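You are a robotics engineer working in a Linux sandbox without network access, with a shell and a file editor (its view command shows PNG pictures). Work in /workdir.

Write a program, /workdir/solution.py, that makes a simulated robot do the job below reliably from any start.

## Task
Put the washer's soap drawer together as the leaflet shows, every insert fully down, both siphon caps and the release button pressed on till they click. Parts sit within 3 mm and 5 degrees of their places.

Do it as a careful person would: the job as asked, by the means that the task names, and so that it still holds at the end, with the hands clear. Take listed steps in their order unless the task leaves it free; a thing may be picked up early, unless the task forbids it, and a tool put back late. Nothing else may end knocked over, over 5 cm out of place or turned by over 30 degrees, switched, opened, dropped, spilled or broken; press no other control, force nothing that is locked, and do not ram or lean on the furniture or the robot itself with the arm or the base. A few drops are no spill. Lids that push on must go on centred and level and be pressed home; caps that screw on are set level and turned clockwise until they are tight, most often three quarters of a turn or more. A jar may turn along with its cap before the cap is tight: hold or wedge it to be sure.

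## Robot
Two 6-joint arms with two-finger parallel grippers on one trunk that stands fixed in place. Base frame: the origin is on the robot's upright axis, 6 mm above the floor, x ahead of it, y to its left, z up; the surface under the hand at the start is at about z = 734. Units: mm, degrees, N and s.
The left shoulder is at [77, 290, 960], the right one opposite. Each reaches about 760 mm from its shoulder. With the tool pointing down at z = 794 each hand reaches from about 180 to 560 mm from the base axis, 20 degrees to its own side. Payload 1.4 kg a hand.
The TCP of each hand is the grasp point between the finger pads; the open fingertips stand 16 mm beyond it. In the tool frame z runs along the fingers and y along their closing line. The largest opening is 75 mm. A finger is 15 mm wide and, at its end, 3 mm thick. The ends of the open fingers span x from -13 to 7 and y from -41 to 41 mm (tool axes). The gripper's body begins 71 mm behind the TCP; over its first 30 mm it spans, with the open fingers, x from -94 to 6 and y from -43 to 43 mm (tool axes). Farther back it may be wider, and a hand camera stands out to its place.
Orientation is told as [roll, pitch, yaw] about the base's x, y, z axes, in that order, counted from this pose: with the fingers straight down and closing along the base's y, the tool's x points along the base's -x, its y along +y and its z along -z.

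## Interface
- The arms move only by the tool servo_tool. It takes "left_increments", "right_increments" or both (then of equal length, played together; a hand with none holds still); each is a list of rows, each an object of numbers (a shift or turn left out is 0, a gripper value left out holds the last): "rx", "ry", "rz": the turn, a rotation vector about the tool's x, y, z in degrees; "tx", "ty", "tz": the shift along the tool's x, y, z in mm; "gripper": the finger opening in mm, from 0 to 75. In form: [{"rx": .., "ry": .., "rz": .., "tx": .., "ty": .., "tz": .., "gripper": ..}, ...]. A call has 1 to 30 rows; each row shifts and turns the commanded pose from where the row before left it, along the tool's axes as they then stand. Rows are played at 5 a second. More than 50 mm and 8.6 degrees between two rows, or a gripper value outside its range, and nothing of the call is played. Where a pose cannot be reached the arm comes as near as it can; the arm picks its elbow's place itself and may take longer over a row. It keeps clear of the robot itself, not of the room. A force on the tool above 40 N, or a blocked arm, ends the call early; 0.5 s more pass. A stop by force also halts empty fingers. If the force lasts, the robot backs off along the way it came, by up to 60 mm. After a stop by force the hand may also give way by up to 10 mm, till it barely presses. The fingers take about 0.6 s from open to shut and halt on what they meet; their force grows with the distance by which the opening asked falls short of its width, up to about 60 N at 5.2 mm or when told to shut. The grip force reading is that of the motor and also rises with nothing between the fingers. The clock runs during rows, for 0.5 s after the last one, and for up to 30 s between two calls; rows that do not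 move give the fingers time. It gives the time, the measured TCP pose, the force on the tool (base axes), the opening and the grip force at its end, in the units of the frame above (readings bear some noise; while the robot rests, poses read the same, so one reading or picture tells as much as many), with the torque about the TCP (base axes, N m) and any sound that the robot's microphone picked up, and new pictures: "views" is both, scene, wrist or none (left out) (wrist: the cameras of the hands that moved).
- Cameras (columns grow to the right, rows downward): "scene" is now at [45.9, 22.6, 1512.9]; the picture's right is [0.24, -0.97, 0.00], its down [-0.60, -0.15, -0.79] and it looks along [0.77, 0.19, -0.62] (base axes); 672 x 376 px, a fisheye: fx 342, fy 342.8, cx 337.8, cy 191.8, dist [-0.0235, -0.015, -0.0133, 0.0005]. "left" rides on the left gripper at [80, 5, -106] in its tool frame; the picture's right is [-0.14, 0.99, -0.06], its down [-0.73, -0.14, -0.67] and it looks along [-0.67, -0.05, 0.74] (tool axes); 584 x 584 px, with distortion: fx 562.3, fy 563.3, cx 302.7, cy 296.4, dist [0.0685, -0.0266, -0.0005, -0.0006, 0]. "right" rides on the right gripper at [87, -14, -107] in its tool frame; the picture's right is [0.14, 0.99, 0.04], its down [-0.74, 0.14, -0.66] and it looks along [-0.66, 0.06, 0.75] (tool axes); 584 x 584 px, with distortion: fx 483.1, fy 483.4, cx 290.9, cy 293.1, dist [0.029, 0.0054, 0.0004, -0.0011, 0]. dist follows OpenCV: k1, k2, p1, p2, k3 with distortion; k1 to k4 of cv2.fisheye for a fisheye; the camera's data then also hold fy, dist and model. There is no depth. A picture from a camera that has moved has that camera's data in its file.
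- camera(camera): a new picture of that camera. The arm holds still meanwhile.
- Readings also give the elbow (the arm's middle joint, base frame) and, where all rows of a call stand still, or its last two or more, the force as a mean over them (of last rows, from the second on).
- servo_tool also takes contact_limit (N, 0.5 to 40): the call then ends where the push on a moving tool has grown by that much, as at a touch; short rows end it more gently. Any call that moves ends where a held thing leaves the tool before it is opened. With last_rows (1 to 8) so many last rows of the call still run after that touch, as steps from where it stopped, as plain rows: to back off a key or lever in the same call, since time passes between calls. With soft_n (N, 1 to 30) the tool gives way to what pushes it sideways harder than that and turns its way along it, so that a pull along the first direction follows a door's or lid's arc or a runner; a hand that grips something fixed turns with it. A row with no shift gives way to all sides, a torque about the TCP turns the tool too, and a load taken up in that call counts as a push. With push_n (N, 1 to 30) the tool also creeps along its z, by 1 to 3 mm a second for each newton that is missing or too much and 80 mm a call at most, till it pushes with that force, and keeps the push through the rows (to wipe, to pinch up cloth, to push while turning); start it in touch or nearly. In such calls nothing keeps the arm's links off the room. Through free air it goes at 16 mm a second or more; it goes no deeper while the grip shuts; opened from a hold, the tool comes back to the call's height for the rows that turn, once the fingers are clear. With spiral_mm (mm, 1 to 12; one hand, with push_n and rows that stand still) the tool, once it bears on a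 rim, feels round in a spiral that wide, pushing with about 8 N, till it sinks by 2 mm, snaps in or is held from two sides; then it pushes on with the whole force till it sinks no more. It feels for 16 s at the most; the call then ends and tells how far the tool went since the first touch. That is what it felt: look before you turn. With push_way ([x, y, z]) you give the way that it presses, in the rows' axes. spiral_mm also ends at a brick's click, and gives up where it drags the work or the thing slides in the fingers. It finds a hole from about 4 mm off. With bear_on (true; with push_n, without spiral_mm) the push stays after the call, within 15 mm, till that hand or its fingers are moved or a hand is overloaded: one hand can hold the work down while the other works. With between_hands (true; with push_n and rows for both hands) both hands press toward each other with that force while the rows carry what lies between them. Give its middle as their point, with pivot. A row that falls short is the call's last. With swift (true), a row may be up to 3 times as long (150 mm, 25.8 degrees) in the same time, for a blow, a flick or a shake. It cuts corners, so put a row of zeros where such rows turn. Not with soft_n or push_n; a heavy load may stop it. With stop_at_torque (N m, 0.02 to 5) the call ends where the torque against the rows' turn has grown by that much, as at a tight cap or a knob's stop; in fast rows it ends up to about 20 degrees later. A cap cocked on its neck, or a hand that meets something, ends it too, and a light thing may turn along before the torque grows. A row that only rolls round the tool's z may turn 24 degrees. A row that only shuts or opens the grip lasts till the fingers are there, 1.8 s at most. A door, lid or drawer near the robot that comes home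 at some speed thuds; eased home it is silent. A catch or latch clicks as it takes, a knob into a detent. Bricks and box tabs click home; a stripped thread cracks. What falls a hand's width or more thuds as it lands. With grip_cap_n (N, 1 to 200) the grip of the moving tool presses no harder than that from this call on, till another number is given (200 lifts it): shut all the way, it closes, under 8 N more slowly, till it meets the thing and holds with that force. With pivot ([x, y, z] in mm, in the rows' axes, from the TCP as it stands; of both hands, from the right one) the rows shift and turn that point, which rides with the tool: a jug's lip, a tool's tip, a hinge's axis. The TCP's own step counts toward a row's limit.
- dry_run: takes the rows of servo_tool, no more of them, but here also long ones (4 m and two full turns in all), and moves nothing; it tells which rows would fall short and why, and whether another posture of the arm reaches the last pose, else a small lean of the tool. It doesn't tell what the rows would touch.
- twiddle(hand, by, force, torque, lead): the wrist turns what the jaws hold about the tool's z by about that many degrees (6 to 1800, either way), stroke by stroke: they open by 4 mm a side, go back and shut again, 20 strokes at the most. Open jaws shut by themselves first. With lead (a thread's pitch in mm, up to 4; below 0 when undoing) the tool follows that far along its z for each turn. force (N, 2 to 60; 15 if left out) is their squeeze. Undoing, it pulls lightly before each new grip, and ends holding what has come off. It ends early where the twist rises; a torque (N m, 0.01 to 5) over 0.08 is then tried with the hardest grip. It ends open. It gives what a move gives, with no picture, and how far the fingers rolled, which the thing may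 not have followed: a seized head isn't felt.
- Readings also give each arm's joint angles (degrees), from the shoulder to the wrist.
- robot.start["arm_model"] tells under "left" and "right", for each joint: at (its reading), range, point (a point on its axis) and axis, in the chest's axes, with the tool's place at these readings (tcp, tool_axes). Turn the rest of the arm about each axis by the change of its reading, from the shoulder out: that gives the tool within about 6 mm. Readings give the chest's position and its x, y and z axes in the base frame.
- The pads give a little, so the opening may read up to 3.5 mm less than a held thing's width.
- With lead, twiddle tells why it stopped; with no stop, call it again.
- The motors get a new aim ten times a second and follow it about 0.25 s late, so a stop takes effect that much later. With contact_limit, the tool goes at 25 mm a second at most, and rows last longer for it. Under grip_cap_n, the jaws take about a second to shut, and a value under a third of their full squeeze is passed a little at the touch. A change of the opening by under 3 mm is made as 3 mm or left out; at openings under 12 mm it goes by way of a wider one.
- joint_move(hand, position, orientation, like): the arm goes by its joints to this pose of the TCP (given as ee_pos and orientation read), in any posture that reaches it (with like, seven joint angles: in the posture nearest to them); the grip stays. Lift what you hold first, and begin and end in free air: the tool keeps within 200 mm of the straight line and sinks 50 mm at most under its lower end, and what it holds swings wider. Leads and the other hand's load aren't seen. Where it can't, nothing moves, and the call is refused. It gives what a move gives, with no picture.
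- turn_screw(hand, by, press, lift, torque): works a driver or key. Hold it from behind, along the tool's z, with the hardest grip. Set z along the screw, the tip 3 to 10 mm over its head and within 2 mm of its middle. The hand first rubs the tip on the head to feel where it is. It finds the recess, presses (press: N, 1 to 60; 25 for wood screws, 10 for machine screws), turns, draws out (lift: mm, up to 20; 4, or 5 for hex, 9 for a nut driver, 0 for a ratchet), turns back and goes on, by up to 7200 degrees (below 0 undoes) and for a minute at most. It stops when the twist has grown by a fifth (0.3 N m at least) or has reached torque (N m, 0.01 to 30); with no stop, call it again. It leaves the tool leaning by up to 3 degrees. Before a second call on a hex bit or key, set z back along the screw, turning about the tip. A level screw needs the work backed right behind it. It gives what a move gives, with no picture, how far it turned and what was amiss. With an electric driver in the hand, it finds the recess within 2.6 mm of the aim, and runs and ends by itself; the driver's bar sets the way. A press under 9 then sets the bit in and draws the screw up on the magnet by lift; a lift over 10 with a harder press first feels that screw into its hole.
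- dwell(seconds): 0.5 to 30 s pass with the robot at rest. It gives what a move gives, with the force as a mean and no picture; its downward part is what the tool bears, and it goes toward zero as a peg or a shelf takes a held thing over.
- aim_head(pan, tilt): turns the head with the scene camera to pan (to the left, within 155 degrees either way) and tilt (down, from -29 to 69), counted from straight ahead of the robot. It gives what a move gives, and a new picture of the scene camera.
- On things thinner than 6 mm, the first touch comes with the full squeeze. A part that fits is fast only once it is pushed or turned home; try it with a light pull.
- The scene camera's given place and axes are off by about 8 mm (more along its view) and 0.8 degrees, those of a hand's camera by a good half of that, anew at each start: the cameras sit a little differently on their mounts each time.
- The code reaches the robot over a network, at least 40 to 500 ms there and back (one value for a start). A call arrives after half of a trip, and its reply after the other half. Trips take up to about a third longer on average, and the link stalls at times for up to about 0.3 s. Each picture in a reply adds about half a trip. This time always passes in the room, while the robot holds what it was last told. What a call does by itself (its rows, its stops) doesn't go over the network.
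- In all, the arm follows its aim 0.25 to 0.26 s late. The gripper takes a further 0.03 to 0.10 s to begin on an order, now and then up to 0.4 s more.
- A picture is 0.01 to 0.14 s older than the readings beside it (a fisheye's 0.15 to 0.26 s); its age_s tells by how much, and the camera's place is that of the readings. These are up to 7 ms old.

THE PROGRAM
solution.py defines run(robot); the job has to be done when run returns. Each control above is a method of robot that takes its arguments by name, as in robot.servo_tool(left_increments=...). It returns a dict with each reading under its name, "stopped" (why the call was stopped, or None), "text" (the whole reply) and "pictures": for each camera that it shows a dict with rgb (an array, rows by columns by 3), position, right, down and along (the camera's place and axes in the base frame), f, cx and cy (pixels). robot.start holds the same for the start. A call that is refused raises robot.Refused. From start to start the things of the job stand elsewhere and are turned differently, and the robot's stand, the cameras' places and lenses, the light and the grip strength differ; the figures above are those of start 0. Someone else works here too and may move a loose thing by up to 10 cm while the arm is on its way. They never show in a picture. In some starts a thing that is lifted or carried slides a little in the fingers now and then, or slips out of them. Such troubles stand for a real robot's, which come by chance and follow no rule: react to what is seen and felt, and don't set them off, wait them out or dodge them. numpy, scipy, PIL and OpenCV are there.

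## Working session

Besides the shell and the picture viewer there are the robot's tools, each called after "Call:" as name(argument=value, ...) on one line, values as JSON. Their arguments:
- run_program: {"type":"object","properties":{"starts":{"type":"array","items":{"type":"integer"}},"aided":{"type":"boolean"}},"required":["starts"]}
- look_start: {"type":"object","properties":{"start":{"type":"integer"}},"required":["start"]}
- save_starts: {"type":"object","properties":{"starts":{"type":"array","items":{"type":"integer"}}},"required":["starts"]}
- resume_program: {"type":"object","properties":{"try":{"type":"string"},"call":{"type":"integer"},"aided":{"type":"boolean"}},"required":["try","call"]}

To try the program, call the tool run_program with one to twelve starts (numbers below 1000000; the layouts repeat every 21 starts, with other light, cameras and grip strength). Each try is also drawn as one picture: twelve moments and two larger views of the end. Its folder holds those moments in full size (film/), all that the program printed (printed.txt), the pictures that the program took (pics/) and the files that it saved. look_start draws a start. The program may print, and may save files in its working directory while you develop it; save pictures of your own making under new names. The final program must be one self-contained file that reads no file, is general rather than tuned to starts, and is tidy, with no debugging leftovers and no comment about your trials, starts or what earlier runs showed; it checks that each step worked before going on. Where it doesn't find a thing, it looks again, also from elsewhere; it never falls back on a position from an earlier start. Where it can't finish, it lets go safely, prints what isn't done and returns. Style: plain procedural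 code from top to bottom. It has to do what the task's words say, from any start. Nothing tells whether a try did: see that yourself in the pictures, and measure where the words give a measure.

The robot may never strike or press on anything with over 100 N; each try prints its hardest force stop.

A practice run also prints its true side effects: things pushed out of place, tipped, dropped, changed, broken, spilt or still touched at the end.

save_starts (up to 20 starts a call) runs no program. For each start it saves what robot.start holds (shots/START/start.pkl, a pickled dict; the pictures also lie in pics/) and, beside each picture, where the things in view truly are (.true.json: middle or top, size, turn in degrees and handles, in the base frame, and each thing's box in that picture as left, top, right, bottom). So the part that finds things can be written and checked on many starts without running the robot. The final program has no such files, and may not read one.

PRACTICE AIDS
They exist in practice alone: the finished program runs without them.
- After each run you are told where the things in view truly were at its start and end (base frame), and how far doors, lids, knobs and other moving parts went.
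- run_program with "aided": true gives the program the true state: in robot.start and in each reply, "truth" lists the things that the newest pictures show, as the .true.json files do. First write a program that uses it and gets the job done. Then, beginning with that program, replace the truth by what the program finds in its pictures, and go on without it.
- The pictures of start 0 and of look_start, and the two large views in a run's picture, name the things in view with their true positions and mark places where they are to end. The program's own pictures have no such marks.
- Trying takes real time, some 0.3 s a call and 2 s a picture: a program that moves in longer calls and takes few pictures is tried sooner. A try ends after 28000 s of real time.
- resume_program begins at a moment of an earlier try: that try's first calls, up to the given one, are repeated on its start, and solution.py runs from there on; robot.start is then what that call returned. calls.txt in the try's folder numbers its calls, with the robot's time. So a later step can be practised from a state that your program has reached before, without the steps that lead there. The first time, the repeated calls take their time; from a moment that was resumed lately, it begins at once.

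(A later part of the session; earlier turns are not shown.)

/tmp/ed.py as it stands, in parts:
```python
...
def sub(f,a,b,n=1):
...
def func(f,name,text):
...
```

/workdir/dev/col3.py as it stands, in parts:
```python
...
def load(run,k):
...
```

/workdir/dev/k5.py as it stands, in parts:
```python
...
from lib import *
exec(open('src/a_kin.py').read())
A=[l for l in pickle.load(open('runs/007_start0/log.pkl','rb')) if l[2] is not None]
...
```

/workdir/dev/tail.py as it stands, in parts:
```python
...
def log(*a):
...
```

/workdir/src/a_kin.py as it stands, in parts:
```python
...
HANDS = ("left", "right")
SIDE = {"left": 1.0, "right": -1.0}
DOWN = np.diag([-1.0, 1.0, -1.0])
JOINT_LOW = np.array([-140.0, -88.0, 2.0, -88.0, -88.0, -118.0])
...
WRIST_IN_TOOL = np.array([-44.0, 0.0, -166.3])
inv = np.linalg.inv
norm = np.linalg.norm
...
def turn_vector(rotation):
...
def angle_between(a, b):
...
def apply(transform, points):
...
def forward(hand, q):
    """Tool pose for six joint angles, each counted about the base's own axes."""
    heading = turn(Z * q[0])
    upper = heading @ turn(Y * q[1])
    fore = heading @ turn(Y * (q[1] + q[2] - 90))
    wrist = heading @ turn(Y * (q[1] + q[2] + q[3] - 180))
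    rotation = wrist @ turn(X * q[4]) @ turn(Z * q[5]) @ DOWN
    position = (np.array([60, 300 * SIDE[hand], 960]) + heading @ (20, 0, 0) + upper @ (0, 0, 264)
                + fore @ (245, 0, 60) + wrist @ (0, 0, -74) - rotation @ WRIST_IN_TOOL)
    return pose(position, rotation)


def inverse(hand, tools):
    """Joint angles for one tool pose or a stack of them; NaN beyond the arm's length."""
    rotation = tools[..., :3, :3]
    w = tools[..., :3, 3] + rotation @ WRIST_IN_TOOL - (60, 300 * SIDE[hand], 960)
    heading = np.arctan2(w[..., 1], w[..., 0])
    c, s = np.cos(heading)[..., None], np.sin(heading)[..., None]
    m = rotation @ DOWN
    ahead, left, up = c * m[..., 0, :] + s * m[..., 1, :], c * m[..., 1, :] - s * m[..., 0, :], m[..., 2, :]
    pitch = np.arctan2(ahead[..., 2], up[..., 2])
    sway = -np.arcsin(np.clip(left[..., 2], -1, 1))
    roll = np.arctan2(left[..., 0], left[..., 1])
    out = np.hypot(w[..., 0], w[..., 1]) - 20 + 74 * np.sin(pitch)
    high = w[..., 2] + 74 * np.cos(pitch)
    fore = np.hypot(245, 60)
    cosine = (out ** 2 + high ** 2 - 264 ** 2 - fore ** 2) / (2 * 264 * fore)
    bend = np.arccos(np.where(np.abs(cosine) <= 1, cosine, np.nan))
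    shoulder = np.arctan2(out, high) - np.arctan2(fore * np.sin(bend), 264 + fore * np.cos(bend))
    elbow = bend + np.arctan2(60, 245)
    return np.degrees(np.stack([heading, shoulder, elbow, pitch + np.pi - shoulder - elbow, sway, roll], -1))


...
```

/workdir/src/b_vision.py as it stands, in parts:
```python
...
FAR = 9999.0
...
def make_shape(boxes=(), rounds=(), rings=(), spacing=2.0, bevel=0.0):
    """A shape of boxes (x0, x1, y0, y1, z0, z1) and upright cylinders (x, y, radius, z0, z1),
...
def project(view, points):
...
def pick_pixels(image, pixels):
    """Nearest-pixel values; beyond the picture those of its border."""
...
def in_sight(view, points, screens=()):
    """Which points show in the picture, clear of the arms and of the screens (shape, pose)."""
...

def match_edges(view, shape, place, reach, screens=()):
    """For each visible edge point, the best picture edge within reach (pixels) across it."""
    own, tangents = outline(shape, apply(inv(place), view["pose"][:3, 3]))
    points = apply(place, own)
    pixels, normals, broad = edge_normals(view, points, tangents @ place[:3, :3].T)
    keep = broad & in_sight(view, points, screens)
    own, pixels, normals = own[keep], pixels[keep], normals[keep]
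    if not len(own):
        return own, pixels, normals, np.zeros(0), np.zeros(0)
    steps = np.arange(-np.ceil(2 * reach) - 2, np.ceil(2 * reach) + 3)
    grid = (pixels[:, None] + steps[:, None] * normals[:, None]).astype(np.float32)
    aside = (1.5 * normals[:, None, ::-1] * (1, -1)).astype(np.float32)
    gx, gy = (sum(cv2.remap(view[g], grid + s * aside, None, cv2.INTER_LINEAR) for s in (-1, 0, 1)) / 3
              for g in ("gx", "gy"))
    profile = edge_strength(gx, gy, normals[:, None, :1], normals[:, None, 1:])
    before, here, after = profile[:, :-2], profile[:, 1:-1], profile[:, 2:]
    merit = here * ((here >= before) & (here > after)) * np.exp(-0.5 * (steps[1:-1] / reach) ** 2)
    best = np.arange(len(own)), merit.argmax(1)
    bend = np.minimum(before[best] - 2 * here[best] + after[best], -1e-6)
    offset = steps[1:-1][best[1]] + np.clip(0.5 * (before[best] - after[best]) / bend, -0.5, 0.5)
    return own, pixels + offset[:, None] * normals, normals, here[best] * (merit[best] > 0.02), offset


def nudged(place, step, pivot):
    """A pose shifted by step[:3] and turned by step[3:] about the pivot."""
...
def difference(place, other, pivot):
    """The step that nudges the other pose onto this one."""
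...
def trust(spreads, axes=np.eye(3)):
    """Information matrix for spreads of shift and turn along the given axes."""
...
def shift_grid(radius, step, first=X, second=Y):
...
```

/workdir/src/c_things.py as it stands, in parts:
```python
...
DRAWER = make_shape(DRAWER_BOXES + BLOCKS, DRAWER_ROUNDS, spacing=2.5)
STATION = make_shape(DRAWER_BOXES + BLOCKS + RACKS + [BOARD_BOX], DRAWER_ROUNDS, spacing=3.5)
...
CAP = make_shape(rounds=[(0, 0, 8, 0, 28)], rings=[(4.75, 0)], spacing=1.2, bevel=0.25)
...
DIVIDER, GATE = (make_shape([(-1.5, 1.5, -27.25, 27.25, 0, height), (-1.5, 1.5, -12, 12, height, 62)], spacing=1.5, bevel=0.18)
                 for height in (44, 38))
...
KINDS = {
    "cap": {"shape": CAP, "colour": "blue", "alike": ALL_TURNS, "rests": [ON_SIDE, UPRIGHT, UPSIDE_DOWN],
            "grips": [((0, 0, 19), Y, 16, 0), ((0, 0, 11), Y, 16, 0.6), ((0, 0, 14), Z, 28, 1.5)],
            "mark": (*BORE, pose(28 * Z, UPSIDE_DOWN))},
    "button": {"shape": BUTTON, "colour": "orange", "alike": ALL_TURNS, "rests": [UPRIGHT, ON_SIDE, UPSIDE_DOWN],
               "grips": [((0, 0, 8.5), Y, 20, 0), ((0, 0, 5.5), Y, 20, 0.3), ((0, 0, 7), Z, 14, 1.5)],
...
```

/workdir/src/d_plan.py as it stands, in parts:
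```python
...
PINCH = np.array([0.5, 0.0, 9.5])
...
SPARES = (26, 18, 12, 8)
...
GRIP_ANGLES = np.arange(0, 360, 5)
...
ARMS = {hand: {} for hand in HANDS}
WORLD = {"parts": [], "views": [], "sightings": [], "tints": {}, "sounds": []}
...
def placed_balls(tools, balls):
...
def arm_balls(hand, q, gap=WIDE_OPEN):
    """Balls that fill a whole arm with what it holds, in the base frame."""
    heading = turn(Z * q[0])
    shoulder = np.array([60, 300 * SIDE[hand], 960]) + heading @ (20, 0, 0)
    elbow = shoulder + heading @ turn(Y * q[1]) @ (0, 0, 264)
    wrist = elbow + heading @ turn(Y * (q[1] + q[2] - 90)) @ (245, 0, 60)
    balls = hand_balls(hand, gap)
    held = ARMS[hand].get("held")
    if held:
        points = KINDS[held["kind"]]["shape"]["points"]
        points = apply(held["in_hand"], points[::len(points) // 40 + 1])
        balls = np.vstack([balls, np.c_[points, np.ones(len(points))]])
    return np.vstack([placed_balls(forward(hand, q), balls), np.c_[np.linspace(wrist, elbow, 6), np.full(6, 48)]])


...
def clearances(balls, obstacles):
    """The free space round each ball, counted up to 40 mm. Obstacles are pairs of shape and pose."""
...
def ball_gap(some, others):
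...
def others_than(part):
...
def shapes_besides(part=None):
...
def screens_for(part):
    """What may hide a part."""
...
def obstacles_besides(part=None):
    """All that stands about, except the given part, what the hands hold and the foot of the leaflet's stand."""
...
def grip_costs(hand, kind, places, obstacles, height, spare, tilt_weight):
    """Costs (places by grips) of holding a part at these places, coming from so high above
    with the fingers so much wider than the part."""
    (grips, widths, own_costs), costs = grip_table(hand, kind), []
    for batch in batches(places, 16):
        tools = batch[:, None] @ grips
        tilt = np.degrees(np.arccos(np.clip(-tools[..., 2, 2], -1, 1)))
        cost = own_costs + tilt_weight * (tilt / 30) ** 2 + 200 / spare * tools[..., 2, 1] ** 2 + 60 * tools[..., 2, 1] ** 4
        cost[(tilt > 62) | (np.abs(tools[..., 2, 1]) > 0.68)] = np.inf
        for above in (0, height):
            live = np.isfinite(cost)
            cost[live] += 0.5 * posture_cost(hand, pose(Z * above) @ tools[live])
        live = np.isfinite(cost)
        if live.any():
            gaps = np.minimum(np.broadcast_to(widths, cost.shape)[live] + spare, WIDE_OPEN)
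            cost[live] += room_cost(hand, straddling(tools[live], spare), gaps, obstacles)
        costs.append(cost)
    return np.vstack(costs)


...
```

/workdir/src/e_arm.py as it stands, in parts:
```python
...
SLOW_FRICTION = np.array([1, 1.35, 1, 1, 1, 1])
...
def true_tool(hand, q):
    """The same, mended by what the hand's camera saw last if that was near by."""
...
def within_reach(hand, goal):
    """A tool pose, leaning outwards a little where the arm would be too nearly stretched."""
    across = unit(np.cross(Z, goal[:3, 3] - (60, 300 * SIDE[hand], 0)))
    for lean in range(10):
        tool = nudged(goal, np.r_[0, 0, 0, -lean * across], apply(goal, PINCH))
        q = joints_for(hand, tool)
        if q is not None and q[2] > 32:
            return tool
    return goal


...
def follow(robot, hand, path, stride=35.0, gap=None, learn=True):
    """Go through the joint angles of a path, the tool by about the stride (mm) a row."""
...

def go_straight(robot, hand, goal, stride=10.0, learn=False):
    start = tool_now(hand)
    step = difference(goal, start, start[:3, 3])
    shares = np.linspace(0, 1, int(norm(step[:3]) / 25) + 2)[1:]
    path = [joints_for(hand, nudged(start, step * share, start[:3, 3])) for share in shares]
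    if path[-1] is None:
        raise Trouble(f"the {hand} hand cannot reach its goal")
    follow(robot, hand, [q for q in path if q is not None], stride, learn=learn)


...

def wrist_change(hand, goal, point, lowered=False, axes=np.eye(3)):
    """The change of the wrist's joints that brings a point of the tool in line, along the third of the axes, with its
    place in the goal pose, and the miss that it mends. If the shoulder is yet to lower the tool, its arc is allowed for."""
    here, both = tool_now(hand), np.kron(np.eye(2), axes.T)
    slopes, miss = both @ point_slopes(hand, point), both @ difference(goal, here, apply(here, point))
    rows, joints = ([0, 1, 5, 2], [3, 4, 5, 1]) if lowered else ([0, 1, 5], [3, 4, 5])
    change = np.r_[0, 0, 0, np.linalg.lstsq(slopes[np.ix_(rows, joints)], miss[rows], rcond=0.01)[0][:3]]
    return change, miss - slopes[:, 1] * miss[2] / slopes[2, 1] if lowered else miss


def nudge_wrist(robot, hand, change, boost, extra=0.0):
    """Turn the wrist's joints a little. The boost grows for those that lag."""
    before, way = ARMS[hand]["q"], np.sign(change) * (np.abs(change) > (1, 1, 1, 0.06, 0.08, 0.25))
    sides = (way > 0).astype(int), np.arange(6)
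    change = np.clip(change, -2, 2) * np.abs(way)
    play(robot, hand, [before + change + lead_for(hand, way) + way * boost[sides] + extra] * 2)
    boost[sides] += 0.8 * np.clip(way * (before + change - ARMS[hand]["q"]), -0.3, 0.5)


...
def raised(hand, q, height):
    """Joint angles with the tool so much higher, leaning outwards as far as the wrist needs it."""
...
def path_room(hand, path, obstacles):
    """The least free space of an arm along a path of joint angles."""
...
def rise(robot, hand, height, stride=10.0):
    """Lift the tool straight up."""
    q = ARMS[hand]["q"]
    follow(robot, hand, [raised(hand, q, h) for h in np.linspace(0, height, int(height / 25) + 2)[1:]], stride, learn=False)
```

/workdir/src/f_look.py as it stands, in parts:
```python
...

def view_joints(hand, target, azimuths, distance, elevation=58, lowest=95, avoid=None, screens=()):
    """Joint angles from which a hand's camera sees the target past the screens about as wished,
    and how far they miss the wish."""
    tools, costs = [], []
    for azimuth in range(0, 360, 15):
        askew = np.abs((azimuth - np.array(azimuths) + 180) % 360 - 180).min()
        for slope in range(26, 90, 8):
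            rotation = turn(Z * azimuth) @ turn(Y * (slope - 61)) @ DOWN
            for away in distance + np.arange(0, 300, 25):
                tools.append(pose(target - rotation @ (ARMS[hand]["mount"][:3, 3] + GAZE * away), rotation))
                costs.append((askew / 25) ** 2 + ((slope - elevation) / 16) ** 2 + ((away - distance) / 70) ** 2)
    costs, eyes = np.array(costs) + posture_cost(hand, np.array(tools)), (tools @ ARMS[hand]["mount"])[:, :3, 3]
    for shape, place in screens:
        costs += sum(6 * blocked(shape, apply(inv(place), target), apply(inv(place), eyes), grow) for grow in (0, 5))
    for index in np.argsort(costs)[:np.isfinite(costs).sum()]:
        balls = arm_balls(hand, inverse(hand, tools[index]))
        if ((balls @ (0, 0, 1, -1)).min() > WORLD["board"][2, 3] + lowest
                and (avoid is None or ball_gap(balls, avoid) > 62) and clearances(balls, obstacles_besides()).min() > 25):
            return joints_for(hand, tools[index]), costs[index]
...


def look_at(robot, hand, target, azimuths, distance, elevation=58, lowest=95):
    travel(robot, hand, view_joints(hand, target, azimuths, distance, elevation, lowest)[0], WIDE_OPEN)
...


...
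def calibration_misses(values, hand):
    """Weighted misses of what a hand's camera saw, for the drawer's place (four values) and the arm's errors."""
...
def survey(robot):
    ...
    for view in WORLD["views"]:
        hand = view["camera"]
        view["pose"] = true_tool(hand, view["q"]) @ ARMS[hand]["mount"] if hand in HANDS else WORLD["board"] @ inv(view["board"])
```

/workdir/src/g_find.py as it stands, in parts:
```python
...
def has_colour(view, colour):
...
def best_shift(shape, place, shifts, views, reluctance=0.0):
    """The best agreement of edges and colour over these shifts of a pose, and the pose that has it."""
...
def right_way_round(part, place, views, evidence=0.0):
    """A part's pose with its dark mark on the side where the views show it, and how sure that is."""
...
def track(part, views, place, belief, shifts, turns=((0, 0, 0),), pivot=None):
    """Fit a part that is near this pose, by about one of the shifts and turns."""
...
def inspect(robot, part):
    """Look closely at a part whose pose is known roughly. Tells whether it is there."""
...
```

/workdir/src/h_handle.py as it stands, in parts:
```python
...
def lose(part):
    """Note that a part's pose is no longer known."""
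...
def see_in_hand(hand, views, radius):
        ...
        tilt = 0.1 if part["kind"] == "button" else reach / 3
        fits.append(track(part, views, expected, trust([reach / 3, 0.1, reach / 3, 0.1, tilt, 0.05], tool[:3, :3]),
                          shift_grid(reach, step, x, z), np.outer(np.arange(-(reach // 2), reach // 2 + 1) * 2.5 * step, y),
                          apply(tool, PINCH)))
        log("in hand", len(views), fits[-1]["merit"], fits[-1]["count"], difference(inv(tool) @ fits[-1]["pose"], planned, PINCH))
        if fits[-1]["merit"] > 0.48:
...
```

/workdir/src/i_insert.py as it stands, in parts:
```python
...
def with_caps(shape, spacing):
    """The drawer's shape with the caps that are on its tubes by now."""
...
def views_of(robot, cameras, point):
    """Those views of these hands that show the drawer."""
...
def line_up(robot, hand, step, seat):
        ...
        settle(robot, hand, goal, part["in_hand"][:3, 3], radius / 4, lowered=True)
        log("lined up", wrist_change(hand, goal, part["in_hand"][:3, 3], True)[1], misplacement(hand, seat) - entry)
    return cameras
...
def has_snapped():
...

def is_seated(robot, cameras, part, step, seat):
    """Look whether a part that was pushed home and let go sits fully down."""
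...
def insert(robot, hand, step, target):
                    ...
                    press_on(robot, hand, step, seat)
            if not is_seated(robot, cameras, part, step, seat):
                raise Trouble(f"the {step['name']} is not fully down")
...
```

```bash
cd /workdir && cat > dev/unused.py <<'EOF'
import ast,collections
src=open('/workdir/solution.py').read(); t=ast.parse(src)
loads=collections.Counter(n.id for n in ast.walk(t) if isinstance(n,ast.Name) and isinstance(n.ctx,ast.Load))
for n in t.body:
    names=[n.name] if isinstance(n,(ast.FunctionDef,ast.ClassDef)) else [m.id for tg in getattr(n,'targets',[]) for m in ast.walk(tg) if isinstance(m,ast.Name)]
    for x in names:
        if not loads[x]: print('unused global',x)
for f in ast.walk(t):
    if isinstance(f,ast.FunctionDef):
        l={n.id for n in ast.walk(f) if isinstance(n,ast.Name) and isinstance(n.ctx,ast.Load)}
        s={n.id for n in ast.walk(f) if isinstance(n,ast.Name) and isinstance(n.ctx,ast.Store)}|{a.arg for a in f.args.args}
        if s-l-{'_'}: print(f.name,'unused',s-l-{'_'})
# default args never overridden
calls=collections.defaultdict(list)
for c in ast.walk(t):
    if isinstance(c,ast.Call) and isinstance(c.func,ast.Name): calls[c.func.id].append(c)
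for f in t.body:
    if isinstance(f,ast.FunctionDef):
        args=[a.arg for a in f.args.args]
        for i in range(len(args)-len(f.args.defaults),len(args)):
            given=[len(c.args)>i or any(k.arg==args[i] for k in c.keywords) or any(isinstance(a,ast.Starred) for a in c.args) for c in calls[f.name]]
            if not any(given): print(f.name,'default never overridden',args[i])
            if all(given): print(f.name,'default never used',args[i])
EOF
python dev/unused.py; grep -nE '.{121,}' src/*.py | grep -vE ':\s*(log|keep|checkpoint)\(' | cut -c1-190
```

```text
unused global run
match_edges default never used screens
go_straight default never overridden learn
wrist_change default never used lowered
wrist_change default never used axes
nudge_wrist default never overridden extra
view_joints default never used elevation
view_joints default never used lowest
look_at default never used elevation
src/b_vision.py:109:    return dict(view, gx=cv2.Sobel(smooth, -1, 1, 0, scale=1 / 8) * gain, gy=cv2.Sobel(smooth, -1, 0, 1, scale=1 / 8) * gain,
src/c_things.py:39:DIVIDER, GATE = (make_shape([(-1.5, 1.5, -27.25, 27.25, 0, height), (-1.5, 1.5, -12, 12, height, 62)], spacing=1.5, bevel=0.18)
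src/d_plan.py:121:    wary = placed_balls(tools, np.c_[[WRIST_IN_TOOL, (-44, 0, -82), PINCH, ARMS[hand]["mount"][:3, 3]], (85, 90, 70, 48)])
src/d_plan.py:139:        free = clearances(balls, [(shape, np.eye(4)) for shape in [KINDS[kind]["shape"], *KINDS[kind].get("keep off", ())]]).min(-1)
src/d_plan.py:173:        cost = own_costs + tilt_weight * (tilt / 30) ** 2 + 200 / spare * tools[..., 2, 1] ** 2 + 60 * tools[..., 2, 1] ** 4
src/d_plan.py:194:    room = np.minimum(clearances(balls, obstacles_besides(part)).min(0) + 20, 25 * ndimage.distance_transform_edt(~step))
src/d_plan.py:200:            footprint = np.unique(np.round((kind["shape"]["points"] - kind["shape"]["middle"]) @ rotation[:2].T / 10), axis=0)
src/d_plan.py:229:            costs.append(np.array([[grip_costs(hand, kind, starts[-1], obstacles_besides(part), 30, spare, 0.3) + reluctance
src/d_plan.py:230:                                    + (14 / max(spare - reluctance, 1)) ** 2 - 0.29 for spare in SPARES] for hand in HANDS]))
src/d_plan.py:247:    neighbours = np.array([np.roll(np.arange(len(grips)).reshape(-1, len(GRIP_ANGLES)), -lean, -1).ravel() for lean in leans])
src/d_plan.py:250:        from_stop = np.array([0.0 if aside and norm((stop[0] - part["pose"])[:2, 3]) > 150 else np.inf for stop in stops])
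src/e_arm.py:30:    return nudged(forward(hand, q + errors[:6] - errors[6:12] * torques), errors[18:], np.array([60, 300 * SIDE[hand], 960]))
src/e_arm.py:99:            rows.append(dict(zip(("tx", "ty", "tz", "rx", "ry", "rz"), np.r_[change[:3, 3], turn_vector(change)].tolist())))
src/e_arm.py:117:    return (up + down) / 2 + (up - down) / 2 * np.sign(change) * (np.abs(change) > 0.15) * (SLOW_FRICTION if slow else 1)
src/e_arm.py:189:    place in the goal pose, and the miss that it mends. If the shoulder is yet to lower the tool, its arc is allowed for."""
src/e_arm.py:267:        choices.append((min(room - wanted, path_room(hand, over, obstacles)[0] - 18, FAR if yielding else apart - 30), apart, path))
src/e_arm.py:291:    follow(robot, hand, [raised(hand, q, h) for h in np.linspace(0, height, int(height / 25) + 2)[1:]], stride, learn=False)
src/f_look.py:26:    return np.vstack([finger, finger * (1, -1, 1), [[(x, y, z) for x in (-95, -12) for y in (-52, 52) for z in (-54, -95)]]])
src/f_look.py:70:                and (avoid is None or ball_gap(balls, avoid) > 62) and clearances(balls, obstacles_besides()).min() > 25):
src/f_look.py:111:    fits = [fit_edges([view], STATION, guess, trust([20, 20, 15, 1, 1, 5]), (5, 4, 3, 2, 2, 1.5)) for _, guess in guesses[:6]]
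src/f_look.py:175:            slopes = np.array([calibration_misses(values[some] + step, hand) - misses for step in np.eye(28) * 0.01]) / 0.01
src/f_look.py:180:    WORLD.update(station=values[:4], leaflet=drawer @ inv(WORLD["board"]) @ WORLD["leaflet"], board=drawer, drawer=drawer)
src/f_look.py:250:            view = look_at(robot, hand, apply(WORLD["board"], (*target, 25)), [azimuth], distance, elevation, 95 if known else 130)
src/f_look.py:267:        view["pose"] = true_tool(hand, view["q"]) @ ARMS[hand]["mount"] if hand in HANDS else WORLD["board"] @ inv(view["board"])
src/g_find.py:68:    known = [(DRAWER, WORLD["drawer"], "grey")] + [(KINDS[other["kind"]]["shape"], other["pose"], KINDS[other["kind"]]["colour"])
src/g_find.py:121:        hits += list(pick_pixels(has_colour(view, kind["colour"]), project(view, points[in_sight(view, points, screens)])))
src/g_find.py:126:    """An edge fit of a part, with a merit that also counts its colour; less so where it is expected, as sheen pales it."""
src/g_find.py:140:            guess = best_shift(shape, nudged(place, np.r_[0, 0, 0, angle * axis], apply(place, shape["middle"])), shifts, views)
src/g_find.py:184:            if facing * 9 * view["focal"][0] / norm(sight) > 5 and in_sight(view, apply(side, mark), screens_for(part)).all():
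src/g_find.py:224:    guesses = [best_shift(shape, nudged(place, np.r_[0, 0, 0, angles], pivot), shifts, views, 0.005) for angles in turns]
src/g_find.py:226:    fits = [fit_part(part, views, guess, belief, expected=place, pivot=pivot) for _, guess in guesses[:2] + [(0, place)]]
src/g_find.py:233:    """Fit a part that lies about where it was seen last. The flatter the view, the more a miss is put down to height."""
src/g_find.py:290:            part["pose"], part["sureness"] = right_way_round(part, fit["pose"], views, part["sureness"] * ("sureness" not in fit))
src/h_handle.py:35:    """Jog the fingers to the height that they have in the goal pose, as far as they are free to go. Gives their miss."""
src/h_handle.py:61:    """Narrow fingers whose closing line slopes, and slide them down and forward till the part lies deep between them."""
src/h_handle.py:104:        goal = nudged(goal, difference(fit["pose"], part["pose"], apply(goal, PINCH)) * (1, 1, 1, 0, 0, 1), apply(goal, PINCH))
src/h_handle.py:155:                          shift_grid(reach, step, x, z), np.outer(np.arange(-(reach // 2), reach // 2 + 1) * 2.5 * step, y),
src/i_insert.py:16:    station, screens = with_caps(STATION, 3.5), [(shape, place) for shape, place in shapes_besides() if shape is not CAP]
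src/i_insert.py:115:    """Lower the part by the shoulder till it bears on something. Gives that bearing, or None if the part has sunk in."""
src/i_insert.py:204:    fit = track(part, views, seat, trust([0.3, 0.3, 3, 0.4, 0.4, 0.3]), np.outer(np.arange(-2, 50, 0.7), Z)) if views else None
```

```bash
cd /workdir && ls shots | tr '\n' ' '; ls runs/043_start4042/pics | head -20; cat dev/ed.py
```

```text
0 1 10 11 12 13 14 15 16 17 18 19 2 20 21 22 3 4 42 5 5000 5001 5002 5003 5004 5005 5006 5007 5008 5009 5010 5011 5012 5013 5014 5015 5016 5017 5018 5019 6 7 8 9 000_left.json
000_left.png
000_right.json
000_right.png
000_scene.json
000_scene.png
003_scene.json
003_scene.png
006_left.json
006_left.png
009_left.json
009_left.png
012_left.json
012_left.png
015_left.json
015_left.png
018_left.json
018_left.png
022_right.json
022_right.png
import re
def sub(f,a,b,n=1):
    p='/workdir/src/'+f;s=open(p).read()
    assert s.count(a)>=1,(f,a)
    assert n!=1 or s.count(a)==1,(f,a,s.count(a))
    open(p,'w').write(s.replace(a,b))
def func(f,name,text):
    p='/workdir/src/'+f;s=open(p).read()
    m=re.search(r'^def '+name+r'\(.*?(?=^\S|\Z)',s,re.S|re.M);assert m,name
    open(p,'w').write(s[:m.start()]+(text.strip('\n')+'\n\n\n' if text.strip() else '')+s[m.end():])
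```

```bash
cd /workdir && cat > /tmp/tidy.py <<'EOF'
exec(open('/workdir/dev/ed.py').read())
sub('a_kin.py','import re\n','''"""Puts the washer's soap drawer together in the order of its leaflet.

The cameras find the drawer and its parts by fitting their shapes to the pictures; the drawer also serves to learn
the arms' errors. Each part is taken, regripped if it lies awkwardly, lined up by sight, felt into its seat and pushed
home. A step counts as done when the part has clicked or is seen to be fully down.
"""
import re
''')
sub('b_vision.py','''    return dict(view, gx=cv2.Sobel(smooth, -1, 1, 0, scale=1 / 8) * gain, gy=cv2.Sobel(smooth, -1, 0, 1, scale=1 / 8) * gain,
                blur=None)''','''    gx, gy = (cv2.Sobel(smooth, -1, *order, scale=1 / 8) * gain for order in ((1, 0), (0, 1)))
    return dict(view, gx=gx, gy=gy, blur=None)''')
sub('b_vision.py','def match_edges(view, shape, place, reach, screens=()):','def match_edges(view, shape, place, reach, screens):')
sub('c_things.py','''DIVIDER, GATE = (make_shape([(-1.5, 1.5, -27.25, 27.25, 0, height), (-1.5, 1.5, -12, 12, height, 62)], spacing=1.5, bevel=0.18)
                 for height in (44, 38))''','''DIVIDER, GATE = (make_shape([(-1.5, 1.5, -27.25, 27.25, 0, height), (-1.5, 1.5, -12, 12, height, 62)],
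                            spacing=1.5, bevel=0.18) for height in (44, 38))''')
sub('d_plan.py','''    wary = placed_balls(tools, np.c_[[WRIST_IN_TOOL, (-44, 0, -82), PINCH, ARMS[hand]["mount"][:3, 3]], (85, 90, 70, 48)])
''','''    centres = [WRIST_IN_TOOL, (-44, 0, -82), PINCH, ARMS[hand]["mount"][:3, 3]]
    wary = placed_balls(tools, np.c_[centres, (85, 90, 70, 48)])
''')
sub('d_plan.py','''        free = clearances(balls, [(shape, np.eye(4)) for shape in [KINDS[kind]["shape"], *KINDS[kind].get("keep off", ())]]).min(-1)
''','''        shapes = [KINDS[kind]["shape"], *KINDS[kind].get("keep off", ())]
        free = clearances(balls, [(shape, np.eye(4)) for shape in shapes]).min(-1)
''')
sub('d_plan.py','''        tilt = np.degrees(np.arccos(np.clip(-tools[..., 2, 2], -1, 1)))
        cost = own_costs + tilt_weight * (tilt / 30) ** 2 + 200 / spare * tools[..., 2, 1] ** 2 + 60 * tools[..., 2, 1] ** 4
        cost[(tilt > 62) | (np.abs(tools[..., 2, 1]) > 0.68)] = np.inf
''','''        tilt, slope = np.degrees(np.arccos(np.clip(-tools[..., 2, 2], -1, 1))), np.abs(tools[..., 2, 1])
        cost = own_costs + tilt_weight * (tilt / 30) ** 2 + 200 / spare * slope ** 2 + 60 * slope ** 4
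        cost[(tilt > 62) | (slope > 0.68)] = np.inf
''')
sub('d_plan.py','''    room = np.minimum(clearances(balls, obstacles_besides(part)).min(0) + 20, 25 * ndimage.distance_transform_edt(~step))
''','''    room = np.minimum(clearances(balls, obstacles_besides(part)).min(0) + 20,
                      25 * ndimage.distance_transform_edt(~step))
    about_middle = kind["shape"]["points"] - kind["shape"]["middle"]
''')
sub('d_plan.py','np.round((kind["shape"]["points"] - kind["shape"]["middle"]) @ rotation','np.round(about_middle @ rotation')
sub('d_plan.py','''            costs.append(np.array([[grip_costs(hand, kind, starts[-1], obstacles_besides(part), 30, spare, 0.3) + reluctance
                                    + (14 / max(spare - reluctance, 1)) ** 2 - 0.29 for spare in SPARES] for hand in HANDS]))
''','''            costs.append(np.array([[grip_costs(hand, kind, starts[-1], obstacles_besides(part), 30, spare, 0.3)
                                    + reluctance + (14 / max(spare - reluctance, 1)) ** 2 - 0.29
                                    for spare in SPARES] for hand in HANDS]))
''')
sub('d_plan.py','''    neighbours = np.array([np.roll(np.arange(len(grips)).reshape(-1, len(GRIP_ANGLES)), -lean, -1).ravel() for lean in leans])
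''','''    by_angle = np.arange(len(grips)).reshape(-1, len(GRIP_ANGLES))
    neighbours = np.array([np.roll(by_angle, -lean, -1).ravel() for lean in leans])
''')
sub('d_plan.py','''        from_stop = np.array([0.0 if aside and norm((stop[0] - part["pose"])[:2, 3]) > 150 else np.inf for stop in stops])
''','''        from_stop = np.where([aside and norm((stop[0] - part["pose"])[:2, 3]) > 150 for stop in stops], 0.0, np.inf)
''')
sub('e_arm.py','''    return nudged(forward(hand, q + errors[:6] - errors[6:12] * torques), errors[18:], np.array([60, 300 * SIDE[hand], 960]))
''','''    return nudged(forward(hand, q + errors[:6] - errors[6:12] * torques), errors[18:], ARM_BASE[hand])
''')
sub('a_kin.py','''DOWN = np.diag''','''ARM_BASE = {hand: np.array([60, 300 * SIDE[hand], 960]) for hand in HANDS}
DOWN = np.diag''')
sub('a_kin.py','position = (np.array([60, 300 * SIDE[hand], 960]) + heading','position = (ARM_BASE[hand] + heading')
sub('a_kin.py','WRIST_IN_TOOL - (60, 300 * SIDE[hand], 960)','WRIST_IN_TOOL - ARM_BASE[hand]')
sub('d_plan.py','shoulder = np.array([60, 300 * SIDE[hand], 960]) + heading','shoulder = ARM_BASE[hand] + heading')
sub('e_arm.py','goal[:3, 3] - (60, 300 * SIDE[hand], 0)','goal[:3, 3] - ARM_BASE[hand]')
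sub('e_arm.py','''            rows.append(dict(zip(("tx", "ty", "tz", "rx", "ry", "rz"), np.r_[change[:3, 3], turn_vector(change)].tolist())))
''','''            values = np.r_[change[:3, 3], turn_vector(change)].tolist()
            rows.append(dict(zip(("tx", "ty", "tz", "rx", "ry", "rz"), values)))
''')
sub('e_arm.py','''    return (up + down) / 2 + (up - down) / 2 * np.sign(change) * (np.abs(change) > 0.15) * (SLOW_FRICTION if slow else 1)
''','''    way = np.sign(change) * (np.abs(change) > 0.15)
    return (up + down) / 2 + (up - down) / 2 * way * (SLOW_FRICTION if slow else 1)
''')
sub('e_arm.py','''def wrist_change(hand, goal, point, lowered=False, axes=np.eye(3)):
    """The change of the wrist's joints that brings a point of the tool in line, along the third of the axes, with its
    place in the goal pose, and the miss that it mends. If the shoulder is yet to lower the tool, its arc is allowed for."""''',
'''def wrist_change(hand, goal, point, lowered, axes):
    """The change of the wrist's joints that brings a point of the tool in line, along the third of the axes,
    with its place in the goal pose, and the miss that it mends. If the shoulder is yet to lower the tool,
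    its arc is allowed for."""''')
sub('i_insert.py','wrist_change(hand, goal, part["in_hand"][:3, 3], True)[1]','wrist_change(hand, goal, part["in_hand"][:3, 3], True, np.eye(3))[1]')
sub('e_arm.py','def go_straight(robot, hand, goal, stride=10.0, learn=False):','def go_straight(robot, hand, goal, stride=10.0):')
sub('e_arm.py','stride, learn=learn)','stride, learn=False)')
sub('e_arm.py','def nudge_wrist(robot, hand, change, boost, extra=0.0):','def nudge_wrist(robot, hand, change, boost):')
sub('e_arm.py',' + way * boost[sides] + extra] * 2)',' + way * boost[sides]] * 2)')
sub('e_arm.py','''        choices.append((min(room - wanted, path_room(hand, over, obstacles)[0] - 18, FAR if yielding else apart - 30), apart, path))
        if choices[-1][0] >= 0:
''','''        margin = min(room - wanted, path_room(hand, over, obstacles)[0] - 18, FAR if yielding else apart - 30)
        choices.append((margin, apart, path))
        if margin >= 0:
''')
sub('e_arm.py','''    q = ARMS[hand]["q"]
    follow(robot, hand, [raised(hand, q, h) for h in np.linspace(0, height, int(height / 25) + 2)[1:]], stride, learn=False)
''','''    heights = np.linspace(0, height, int(height / 25) + 2)[1:]
    follow(robot, hand, [raised(hand, ARMS[hand]["q"], h) for h in heights], stride, learn=False)
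''')
sub('f_look.py','''    return np.vstack([finger, finger * (1, -1, 1), [[(x, y, z) for x in (-95, -12) for y in (-52, 52) for z in (-54, -95)]]])
''','''    body = [(x, y, z) for x in (-95, -12) for y in (-52, 52) for z in (-54, -95)]
    return np.vstack([finger, finger * (1, -1, 1), [body]])
''')
sub('f_look.py','''                and (avoid is None or ball_gap(balls, avoid) > 62) and clearances(balls, obstacles_besides()).min() > 25):
''','''                and (avoid is None or ball_gap(balls, avoid) > 62)
                and clearances(balls, obstacles_besides()).min() > 25):
''')
sub('f_look.py','''(5, 4, 3, 2, 2, 1.5)) for _, guess in guesses[:6]]''','''(5, 4, 3, 2, 2, 1.5))
            for _, guess in guesses[:6]]''')
sub('f_look.py','''            slopes = np.array([calibration_misses(values[some] + step, hand) - misses for step in np.eye(28) * 0.01]) / 0.01
''','''            slopes = ([calibration_misses(values[some] + step, hand) for step in np.eye(28) * 0.01] - misses) / 0.01
''')
sub('f_look.py','''    WORLD.update(station=values[:4], leaflet=drawer @ inv(WORLD["board"]) @ WORLD["leaflet"], board=drawer, drawer=drawer)
''','''    leaflet = drawer @ inv(WORLD["board"]) @ WORLD["leaflet"]
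    WORLD.update(station=values[:4], leaflet=leaflet, board=drawer, drawer=drawer)
''')
sub('f_look.py','''[azimuth], distance, elevation, 95 if known else 130)''','''[azimuth], distance, elevation,
                           95 if known else 130)''')
sub('f_look.py','''        hand = view["camera"]
        view["pose"] = true_tool(hand, view["q"]) @ ARMS[hand]["mount"] if hand in HANDS else WORLD["board"] @ inv(view["board"])
''','''        if view["camera"] in HANDS:
            view["pose"] = true_tool(view["camera"], view["q"]) @ ARMS[view["camera"]]["mount"]
        else:
            view["pose"] = WORLD["board"] @ inv(view["board"])
''')
sub('f_look.py','def view_joints(hand, target, azimuths, distance, elevation=58, lowest=95, avoid','def view_joints(hand, target, azimuths, distance, elevation, lowest, avoid')
sub('f_look.py','def look_at(robot, hand, target, azimuths, distance, elevation=58, lowest=95):','def look_at(robot, hand, target, azimuths, distance, elevation, lowest=95):')
sub('g_find.py','''    known = [(DRAWER, WORLD["drawer"], "grey")] + [(KINDS[other["kind"]]["shape"], other["pose"], KINDS[other["kind"]]["colour"])
                                                   for other in others_than(part)]
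''','''    known = [(DRAWER, WORLD["drawer"], "grey")]
    for other in others_than(part):
        known.append((KINDS[other["kind"]]["shape"], other["pose"], KINDS[other["kind"]]["colour"]))
''')
sub('g_find.py','''        hits += list(pick_pixels(has_colour(view, kind["colour"]), project(view, points[in_sight(view, points, screens)])))
''','''        pixels = project(view, points[in_sight(view, points, screens)])
        hits += list(pick_pixels(has_colour(view, kind["colour"]), pixels))
''')
sub('g_find.py','''    """An edge fit of a part, with a merit that also counts its colour; less so where it is expected, as sheen pales it."""''',
'''    """An edge fit of a part, with a merit that also counts its colour. Sheen pales that, so it counts
    for less where the part is expected."""''')
sub('g_find.py','''            guess = best_shift(shape, nudged(place, np.r_[0, 0, 0, angle * axis], apply(place, shape["middle"])), shifts, views)
            score, place = max((score, place), guess, key''','''            tipped = nudged(place, np.r_[0, 0, 0, angle * axis], apply(place, shape["middle"]))
            score, place = max((score, place), best_shift(shape, tipped, shifts, views), key''')
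sub('g_find.py','''            if facing * 9 * view["focal"][0] / norm(sight) > 5 and in_sight(view, apply(side, mark), screens_for(part)).all():
''','''            breadth = facing * 9 * view["focal"][0] / norm(sight)
            if breadth > 5 and in_sight(view, apply(side, mark), screens_for(part)).all():
''')
sub('g_find.py','''shifts, views, 0.005) for angles in turns]''','''shifts, views, 0.005)
               for angles in turns]''')
sub('g_find.py','''expected=place, pivot=pivot) for _, guess in guesses[:2] + [(0, place)]]''','''expected=place, pivot=pivot)
            for _, guess in guesses[:2] + [(0, place)]]''')
sub('g_find.py','''"""Fit a part that lies about where it was seen last. The flatter the view, the more a miss is put down to height."""''',
'''"""Fit a part about where it was seen last. The flatter the view, the more a miss is put down to height."""''')
sub('g_find.py','''            part["pose"], part["sureness"] = right_way_round(part, fit["pose"], views, part["sureness"] * ("sureness" not in fit))
''','''            evidence = 0.0 if "sureness" in fit else part["sureness"]
            part["pose"], part["sureness"] = right_way_round(part, fit["pose"], views, evidence)
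''')
sub('h_handle.py','"""Jog the fingers to the height that they have in the goal pose, as far as they are free to go. Gives their miss."""','"""Jog the fingers to their height in the goal pose, as far as they are free to go. Gives their miss."""')
sub('h_handle.py','"""Narrow fingers whose closing line slopes, and slide them down and forward till the part lies deep between them."""','"""Narrow fingers whose closing line slopes, and slide them down and on till the part lies deep between them."""')
sub('h_handle.py','''        goal = nudged(goal, difference(fit["pose"], part["pose"], apply(goal, PINCH)) * (1, 1, 1, 0, 0, 1), apply(goal, PINCH))
''','''        pinch = apply(goal, PINCH)
        goal = nudged(goal, difference(fit["pose"], part["pose"], pinch) * (1, 1, 1, 0, 0, 1), pinch)
''')
sub('h_handle.py','''        fits.append(track(part, views, expected, trust([reach / 3, 0.1, reach / 3, 0.1, tilt, 0.05], tool[:3, :3]),
                          shift_grid(reach, step, x, z), np.outer(np.arange(-(reach // 2), reach // 2 + 1) * 2.5 * step, y),
                          apply(tool, PINCH)))
''','''        belief = trust([reach / 3, 0.1, reach / 3, 0.1, tilt, 0.05], tool[:3, :3])
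        turns = np.outer(np.arange(-(reach // 2), reach // 2 + 1) * 2.5 * step, y)
        fits.append(track(part, views, expected, belief, shift_grid(reach, step, x, z), turns, apply(tool, PINCH)))
''')
sub('i_insert.py','''    station, screens = with_caps(STATION, 3.5), [(shape, place) for shape, place in shapes_besides() if shape is not CAP]
''','''    station = with_caps(STATION, 3.5)
    screens = [(shape, place) for shape, place in shapes_besides() if shape is not CAP]
''')
sub('i_insert.py','"""Lower the part by the shoulder till it bears on something. Gives that bearing, or None if the part has sunk in."""','"""Lower the part by the shoulder till it bears on something. Gives that bearing, or None if it has sunk in."""')
func('i_insert.py','is_seated','''def is_seated(robot, cameras, part, seat):
    """Look whether a part that was pushed home and let go sits fully down."""
    views, heights = views_of(robot, cameras, seat[:3, 3] + 30 * Z), np.outer(np.arange(-2, 50, 0.7), Z)
    fit = track(part, views, seat, trust([0.3, 0.3, 3, 0.4, 0.4, 0.3]), heights) if views else None
    log("RESULT", part["kind"], fit and fit["merit"], fit and difference(fit["pose"], seat, fit["pivot"]), WORLD["sounds"])
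    if fit and fit["merit"] > 0.3:
        part["pose"] = fit["pose"]
    elif not inspect(robot, part):
        raise lose(part)
    miss = difference(part["pose"], seat, apply(seat, KINDS[part["kind"]]["shape"]["middle"]))
    return norm(miss[:3]) < 2.7 and angle_between(part["pose"][:3, 2], Z) < 4
''')
sub('i_insert.py','if not is_seated(robot, cameras, part, step, seat):','if not (has_snapped() if step["snaps"] else is_seated(robot, cameras, part, seat)):')
EOF
python /tmp/tidy.py && python build.py final && python dev/unused.py; awk 'length>120' solution.py; cat dev/stats.py | head -30; cat dev/tail.py dev/x_a.py
```

```text
2240 lines
unused global run
import glob,re,sys,collections
S=collections.defaultdict(list)
for f in sorted(sum([glob.glob('runs/%s*/log.txt'%p) for p in sys.argv[1:]],[])):
    name=None;n=r=0
    for l in open(f):
        if 'lined up' in l: n+=.5
        if 'on rim' in l: r+=1
        m=re.search(r'RESULT ([a-z ]+?) [\dN]',l)
        if m: S[m.group(1)].append((int(n),r,f[5:-8]));n=r=0
for k,v in S.items(): print(k,len(v),sorted(collections.Counter(a for a,b,c in v).items()),'rims',sorted(collections.Counter(b for a,b,c in v).items()),[c for a,b,c in v if b>5])

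import pickle,time,faulthandler,traceback,zlib
np.set_printoptions(precision=1,suppress=True,linewidth=200)
RESUME=None;DEV={'calls':0,'pics':0,'t':0,'replies':[],'kept':[],'wait':0}
def log(*a):
    print('%d/%d'%(DEV['calls'],DEV['pics']),*[round(float(x),2) if isinstance(x,(float,np.floating)) else x for x in a],file=DEV['log'],flush=True)
def slim(x):
    if isinstance(x,dict) and 'raw' in x:
        return {k:(('z',zlib.compress(v.tobytes()),v.shape) if k=='range' else v) for k,v in x.items() if k not in('gx','gy','raw','rgb','maps','blur','colours','ballot')}
    if isinstance(x,(list,tuple)): return type(x)(slim(y) for y in x)
    return x
def keep(tag,*a):
    DEV['kept'].append(pickle.loads(pickle.dumps((tag,DEV['calls'])+tuple(slim(x) for x in a))))
def checkpoint(tag):
    log('checkpoint',tag)
    pickle.dump((tag,ARMS,{k:slim(v) for k,v in WORLD.items()}),open('state_%04d.pkl'%DEV['calls'],'wb'))
_make_view=make_view
def make_view(picture):
    return dict(_make_view(picture),pic=picture.get('pic',0))
class Proxy:
    def __init__(s,r): s.r=r;s.start=r.start;s.Refused=r.Refused
    def __getattr__(s,name):
        def call(**kw):
            faulthandler.dump_traceback_later(400,exit=True,file=DEV['log'])
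            if DEV['calls']>3500 or time.time()-DEV["t0"]>7000: raise SystemError('budget')
            t=time.time();DEV['calls']+=1;r=getattr(s.r,name)(**kw);DEV['wait']+=time.time()-t
            for p in r.get('pictures',{}).values(): DEV['pics']+=1;p['pic']=DEV['pics']
            DEV['t']=r.get('time_s',DEV['t'])
            DEV['replies'].append((name,{h:ARMS[h].get('aim') for h in HANDS},[k for k in kw],{k:v for k,v in r.items() if k not in('pictures',)}))
            snd=[l for l in r.get('text','').splitlines() if 'sound' in l.lower() or 'heard' in l.lower()]
            if r.get('stopped') or snd: log('!!',r.get('stopped'),snd)
            return r
        return call
_run=run
def run(robot):
    DEV.update(log=open('log.txt','w'),t0=time.time())
    faulthandler.dump_traceback_later(400,exit=True,file=DEV['log'])
    try:
        if RESUME:
            tag,a,w=pickle.loads(RESUME);w['views']=[];WORLD.update(w)
            for h in HANDS: ARMS[h].update(a[h])
            resume(Proxy(robot),tag)
        else: _run(Proxy(robot))
    except Exception: print(traceback.format_exc()[-900:])
    finally:
        faulthandler.cancel_dump_traceback_later()
        pickle.dump(DEV['replies'],open('replies.pkl','wb'));pickle.dump(DEV['kept'],open('kept.pkl','wb'))
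        print('calls %d pics %d sim %.0f real %.0f wait %.0f mem %d'%(DEV['calls'],DEV['pics'],DEV['t'],time.time()-DEV['t0'],DEV['wait'],__import__('resource').getrusage(0).ru_maxrss/1000))
ONLY=None
def resume(robot,tag):
    for a in ARMS.values(): a.setdefault('mend',(np.zeros(3),np.zeros(6)))
    names=[s['name'] for s in STEPS]
    for n in ONLY or range(names.index(tag),8): do_step(robot,STEPS[n])
```

```bash
cd /workdir && python - <<'EOF'
import cv2,numpy as np,glob,json
ims=[]
for s in range(5000,5012):
    f=glob.glob(f'shots/{s}/pics/*scene.png')[0]
    t=json.load(open(f.replace('.png','.true.json')))
    im=cv2.imread(f)
    things=t if isinstance(t,list) else t.get('things',t)
    b=[x for x in things if 'leaf' in x.get('name','')]
    if b:
        l,tp,r,bt=[int(v) for v in b[0]['box']]
        c=im[max(tp,0):bt,max(l,0):r]
    else: c=im[60:260,250:600]
    ims.append(cv2.resize(c,(400,280),interpolation=cv2.INTER_CUBIC))
cv2.imwrite('/tmp/m.png',np.vstack([np.hstack(ims[i:i+4]) for i in (0,4,8)]))
EOF
```

```text
(no output)
```

View /tmp/m.png

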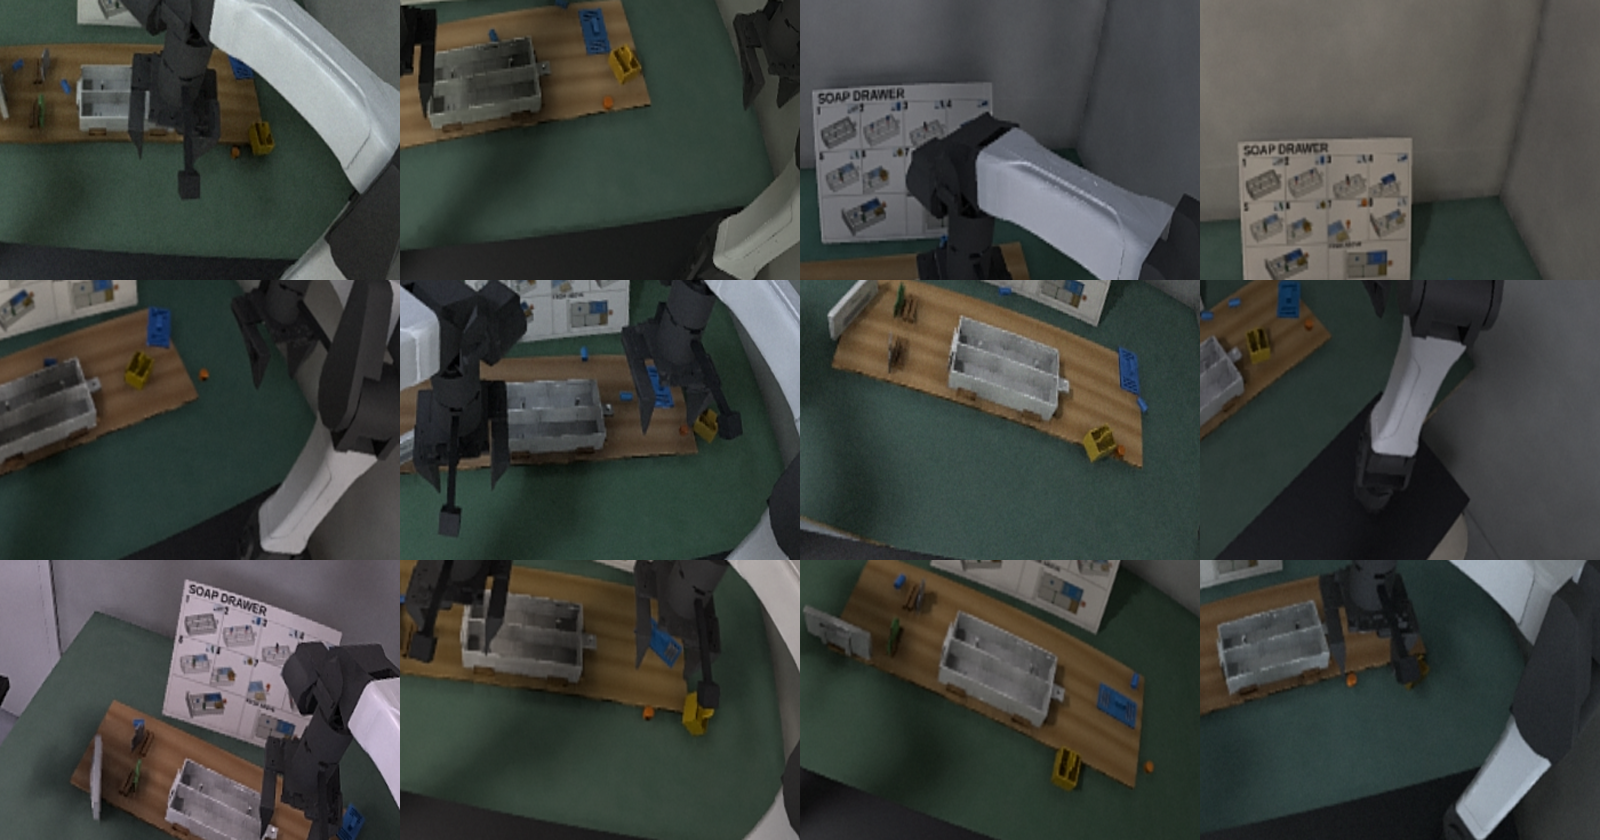

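```bash
cd /workdir && python - <<'EOF'
import cv2,numpy as np,glob,json
ims=[]
for d in sorted(glob.glob('runs/043_*')):
    im=cv2.imread(d+'/pics/003_scene.png')
    ims.append(cv2.resize(im[0:150,230:480],(450,270),interpolation=cv2.INTER_CUBIC))
cv2.imwrite('/tmp/m.png',np.vstack([np.hstack(ims[i:i+4]) for i in (0,4,8)]))
EOF
```

```text
(no output)
```

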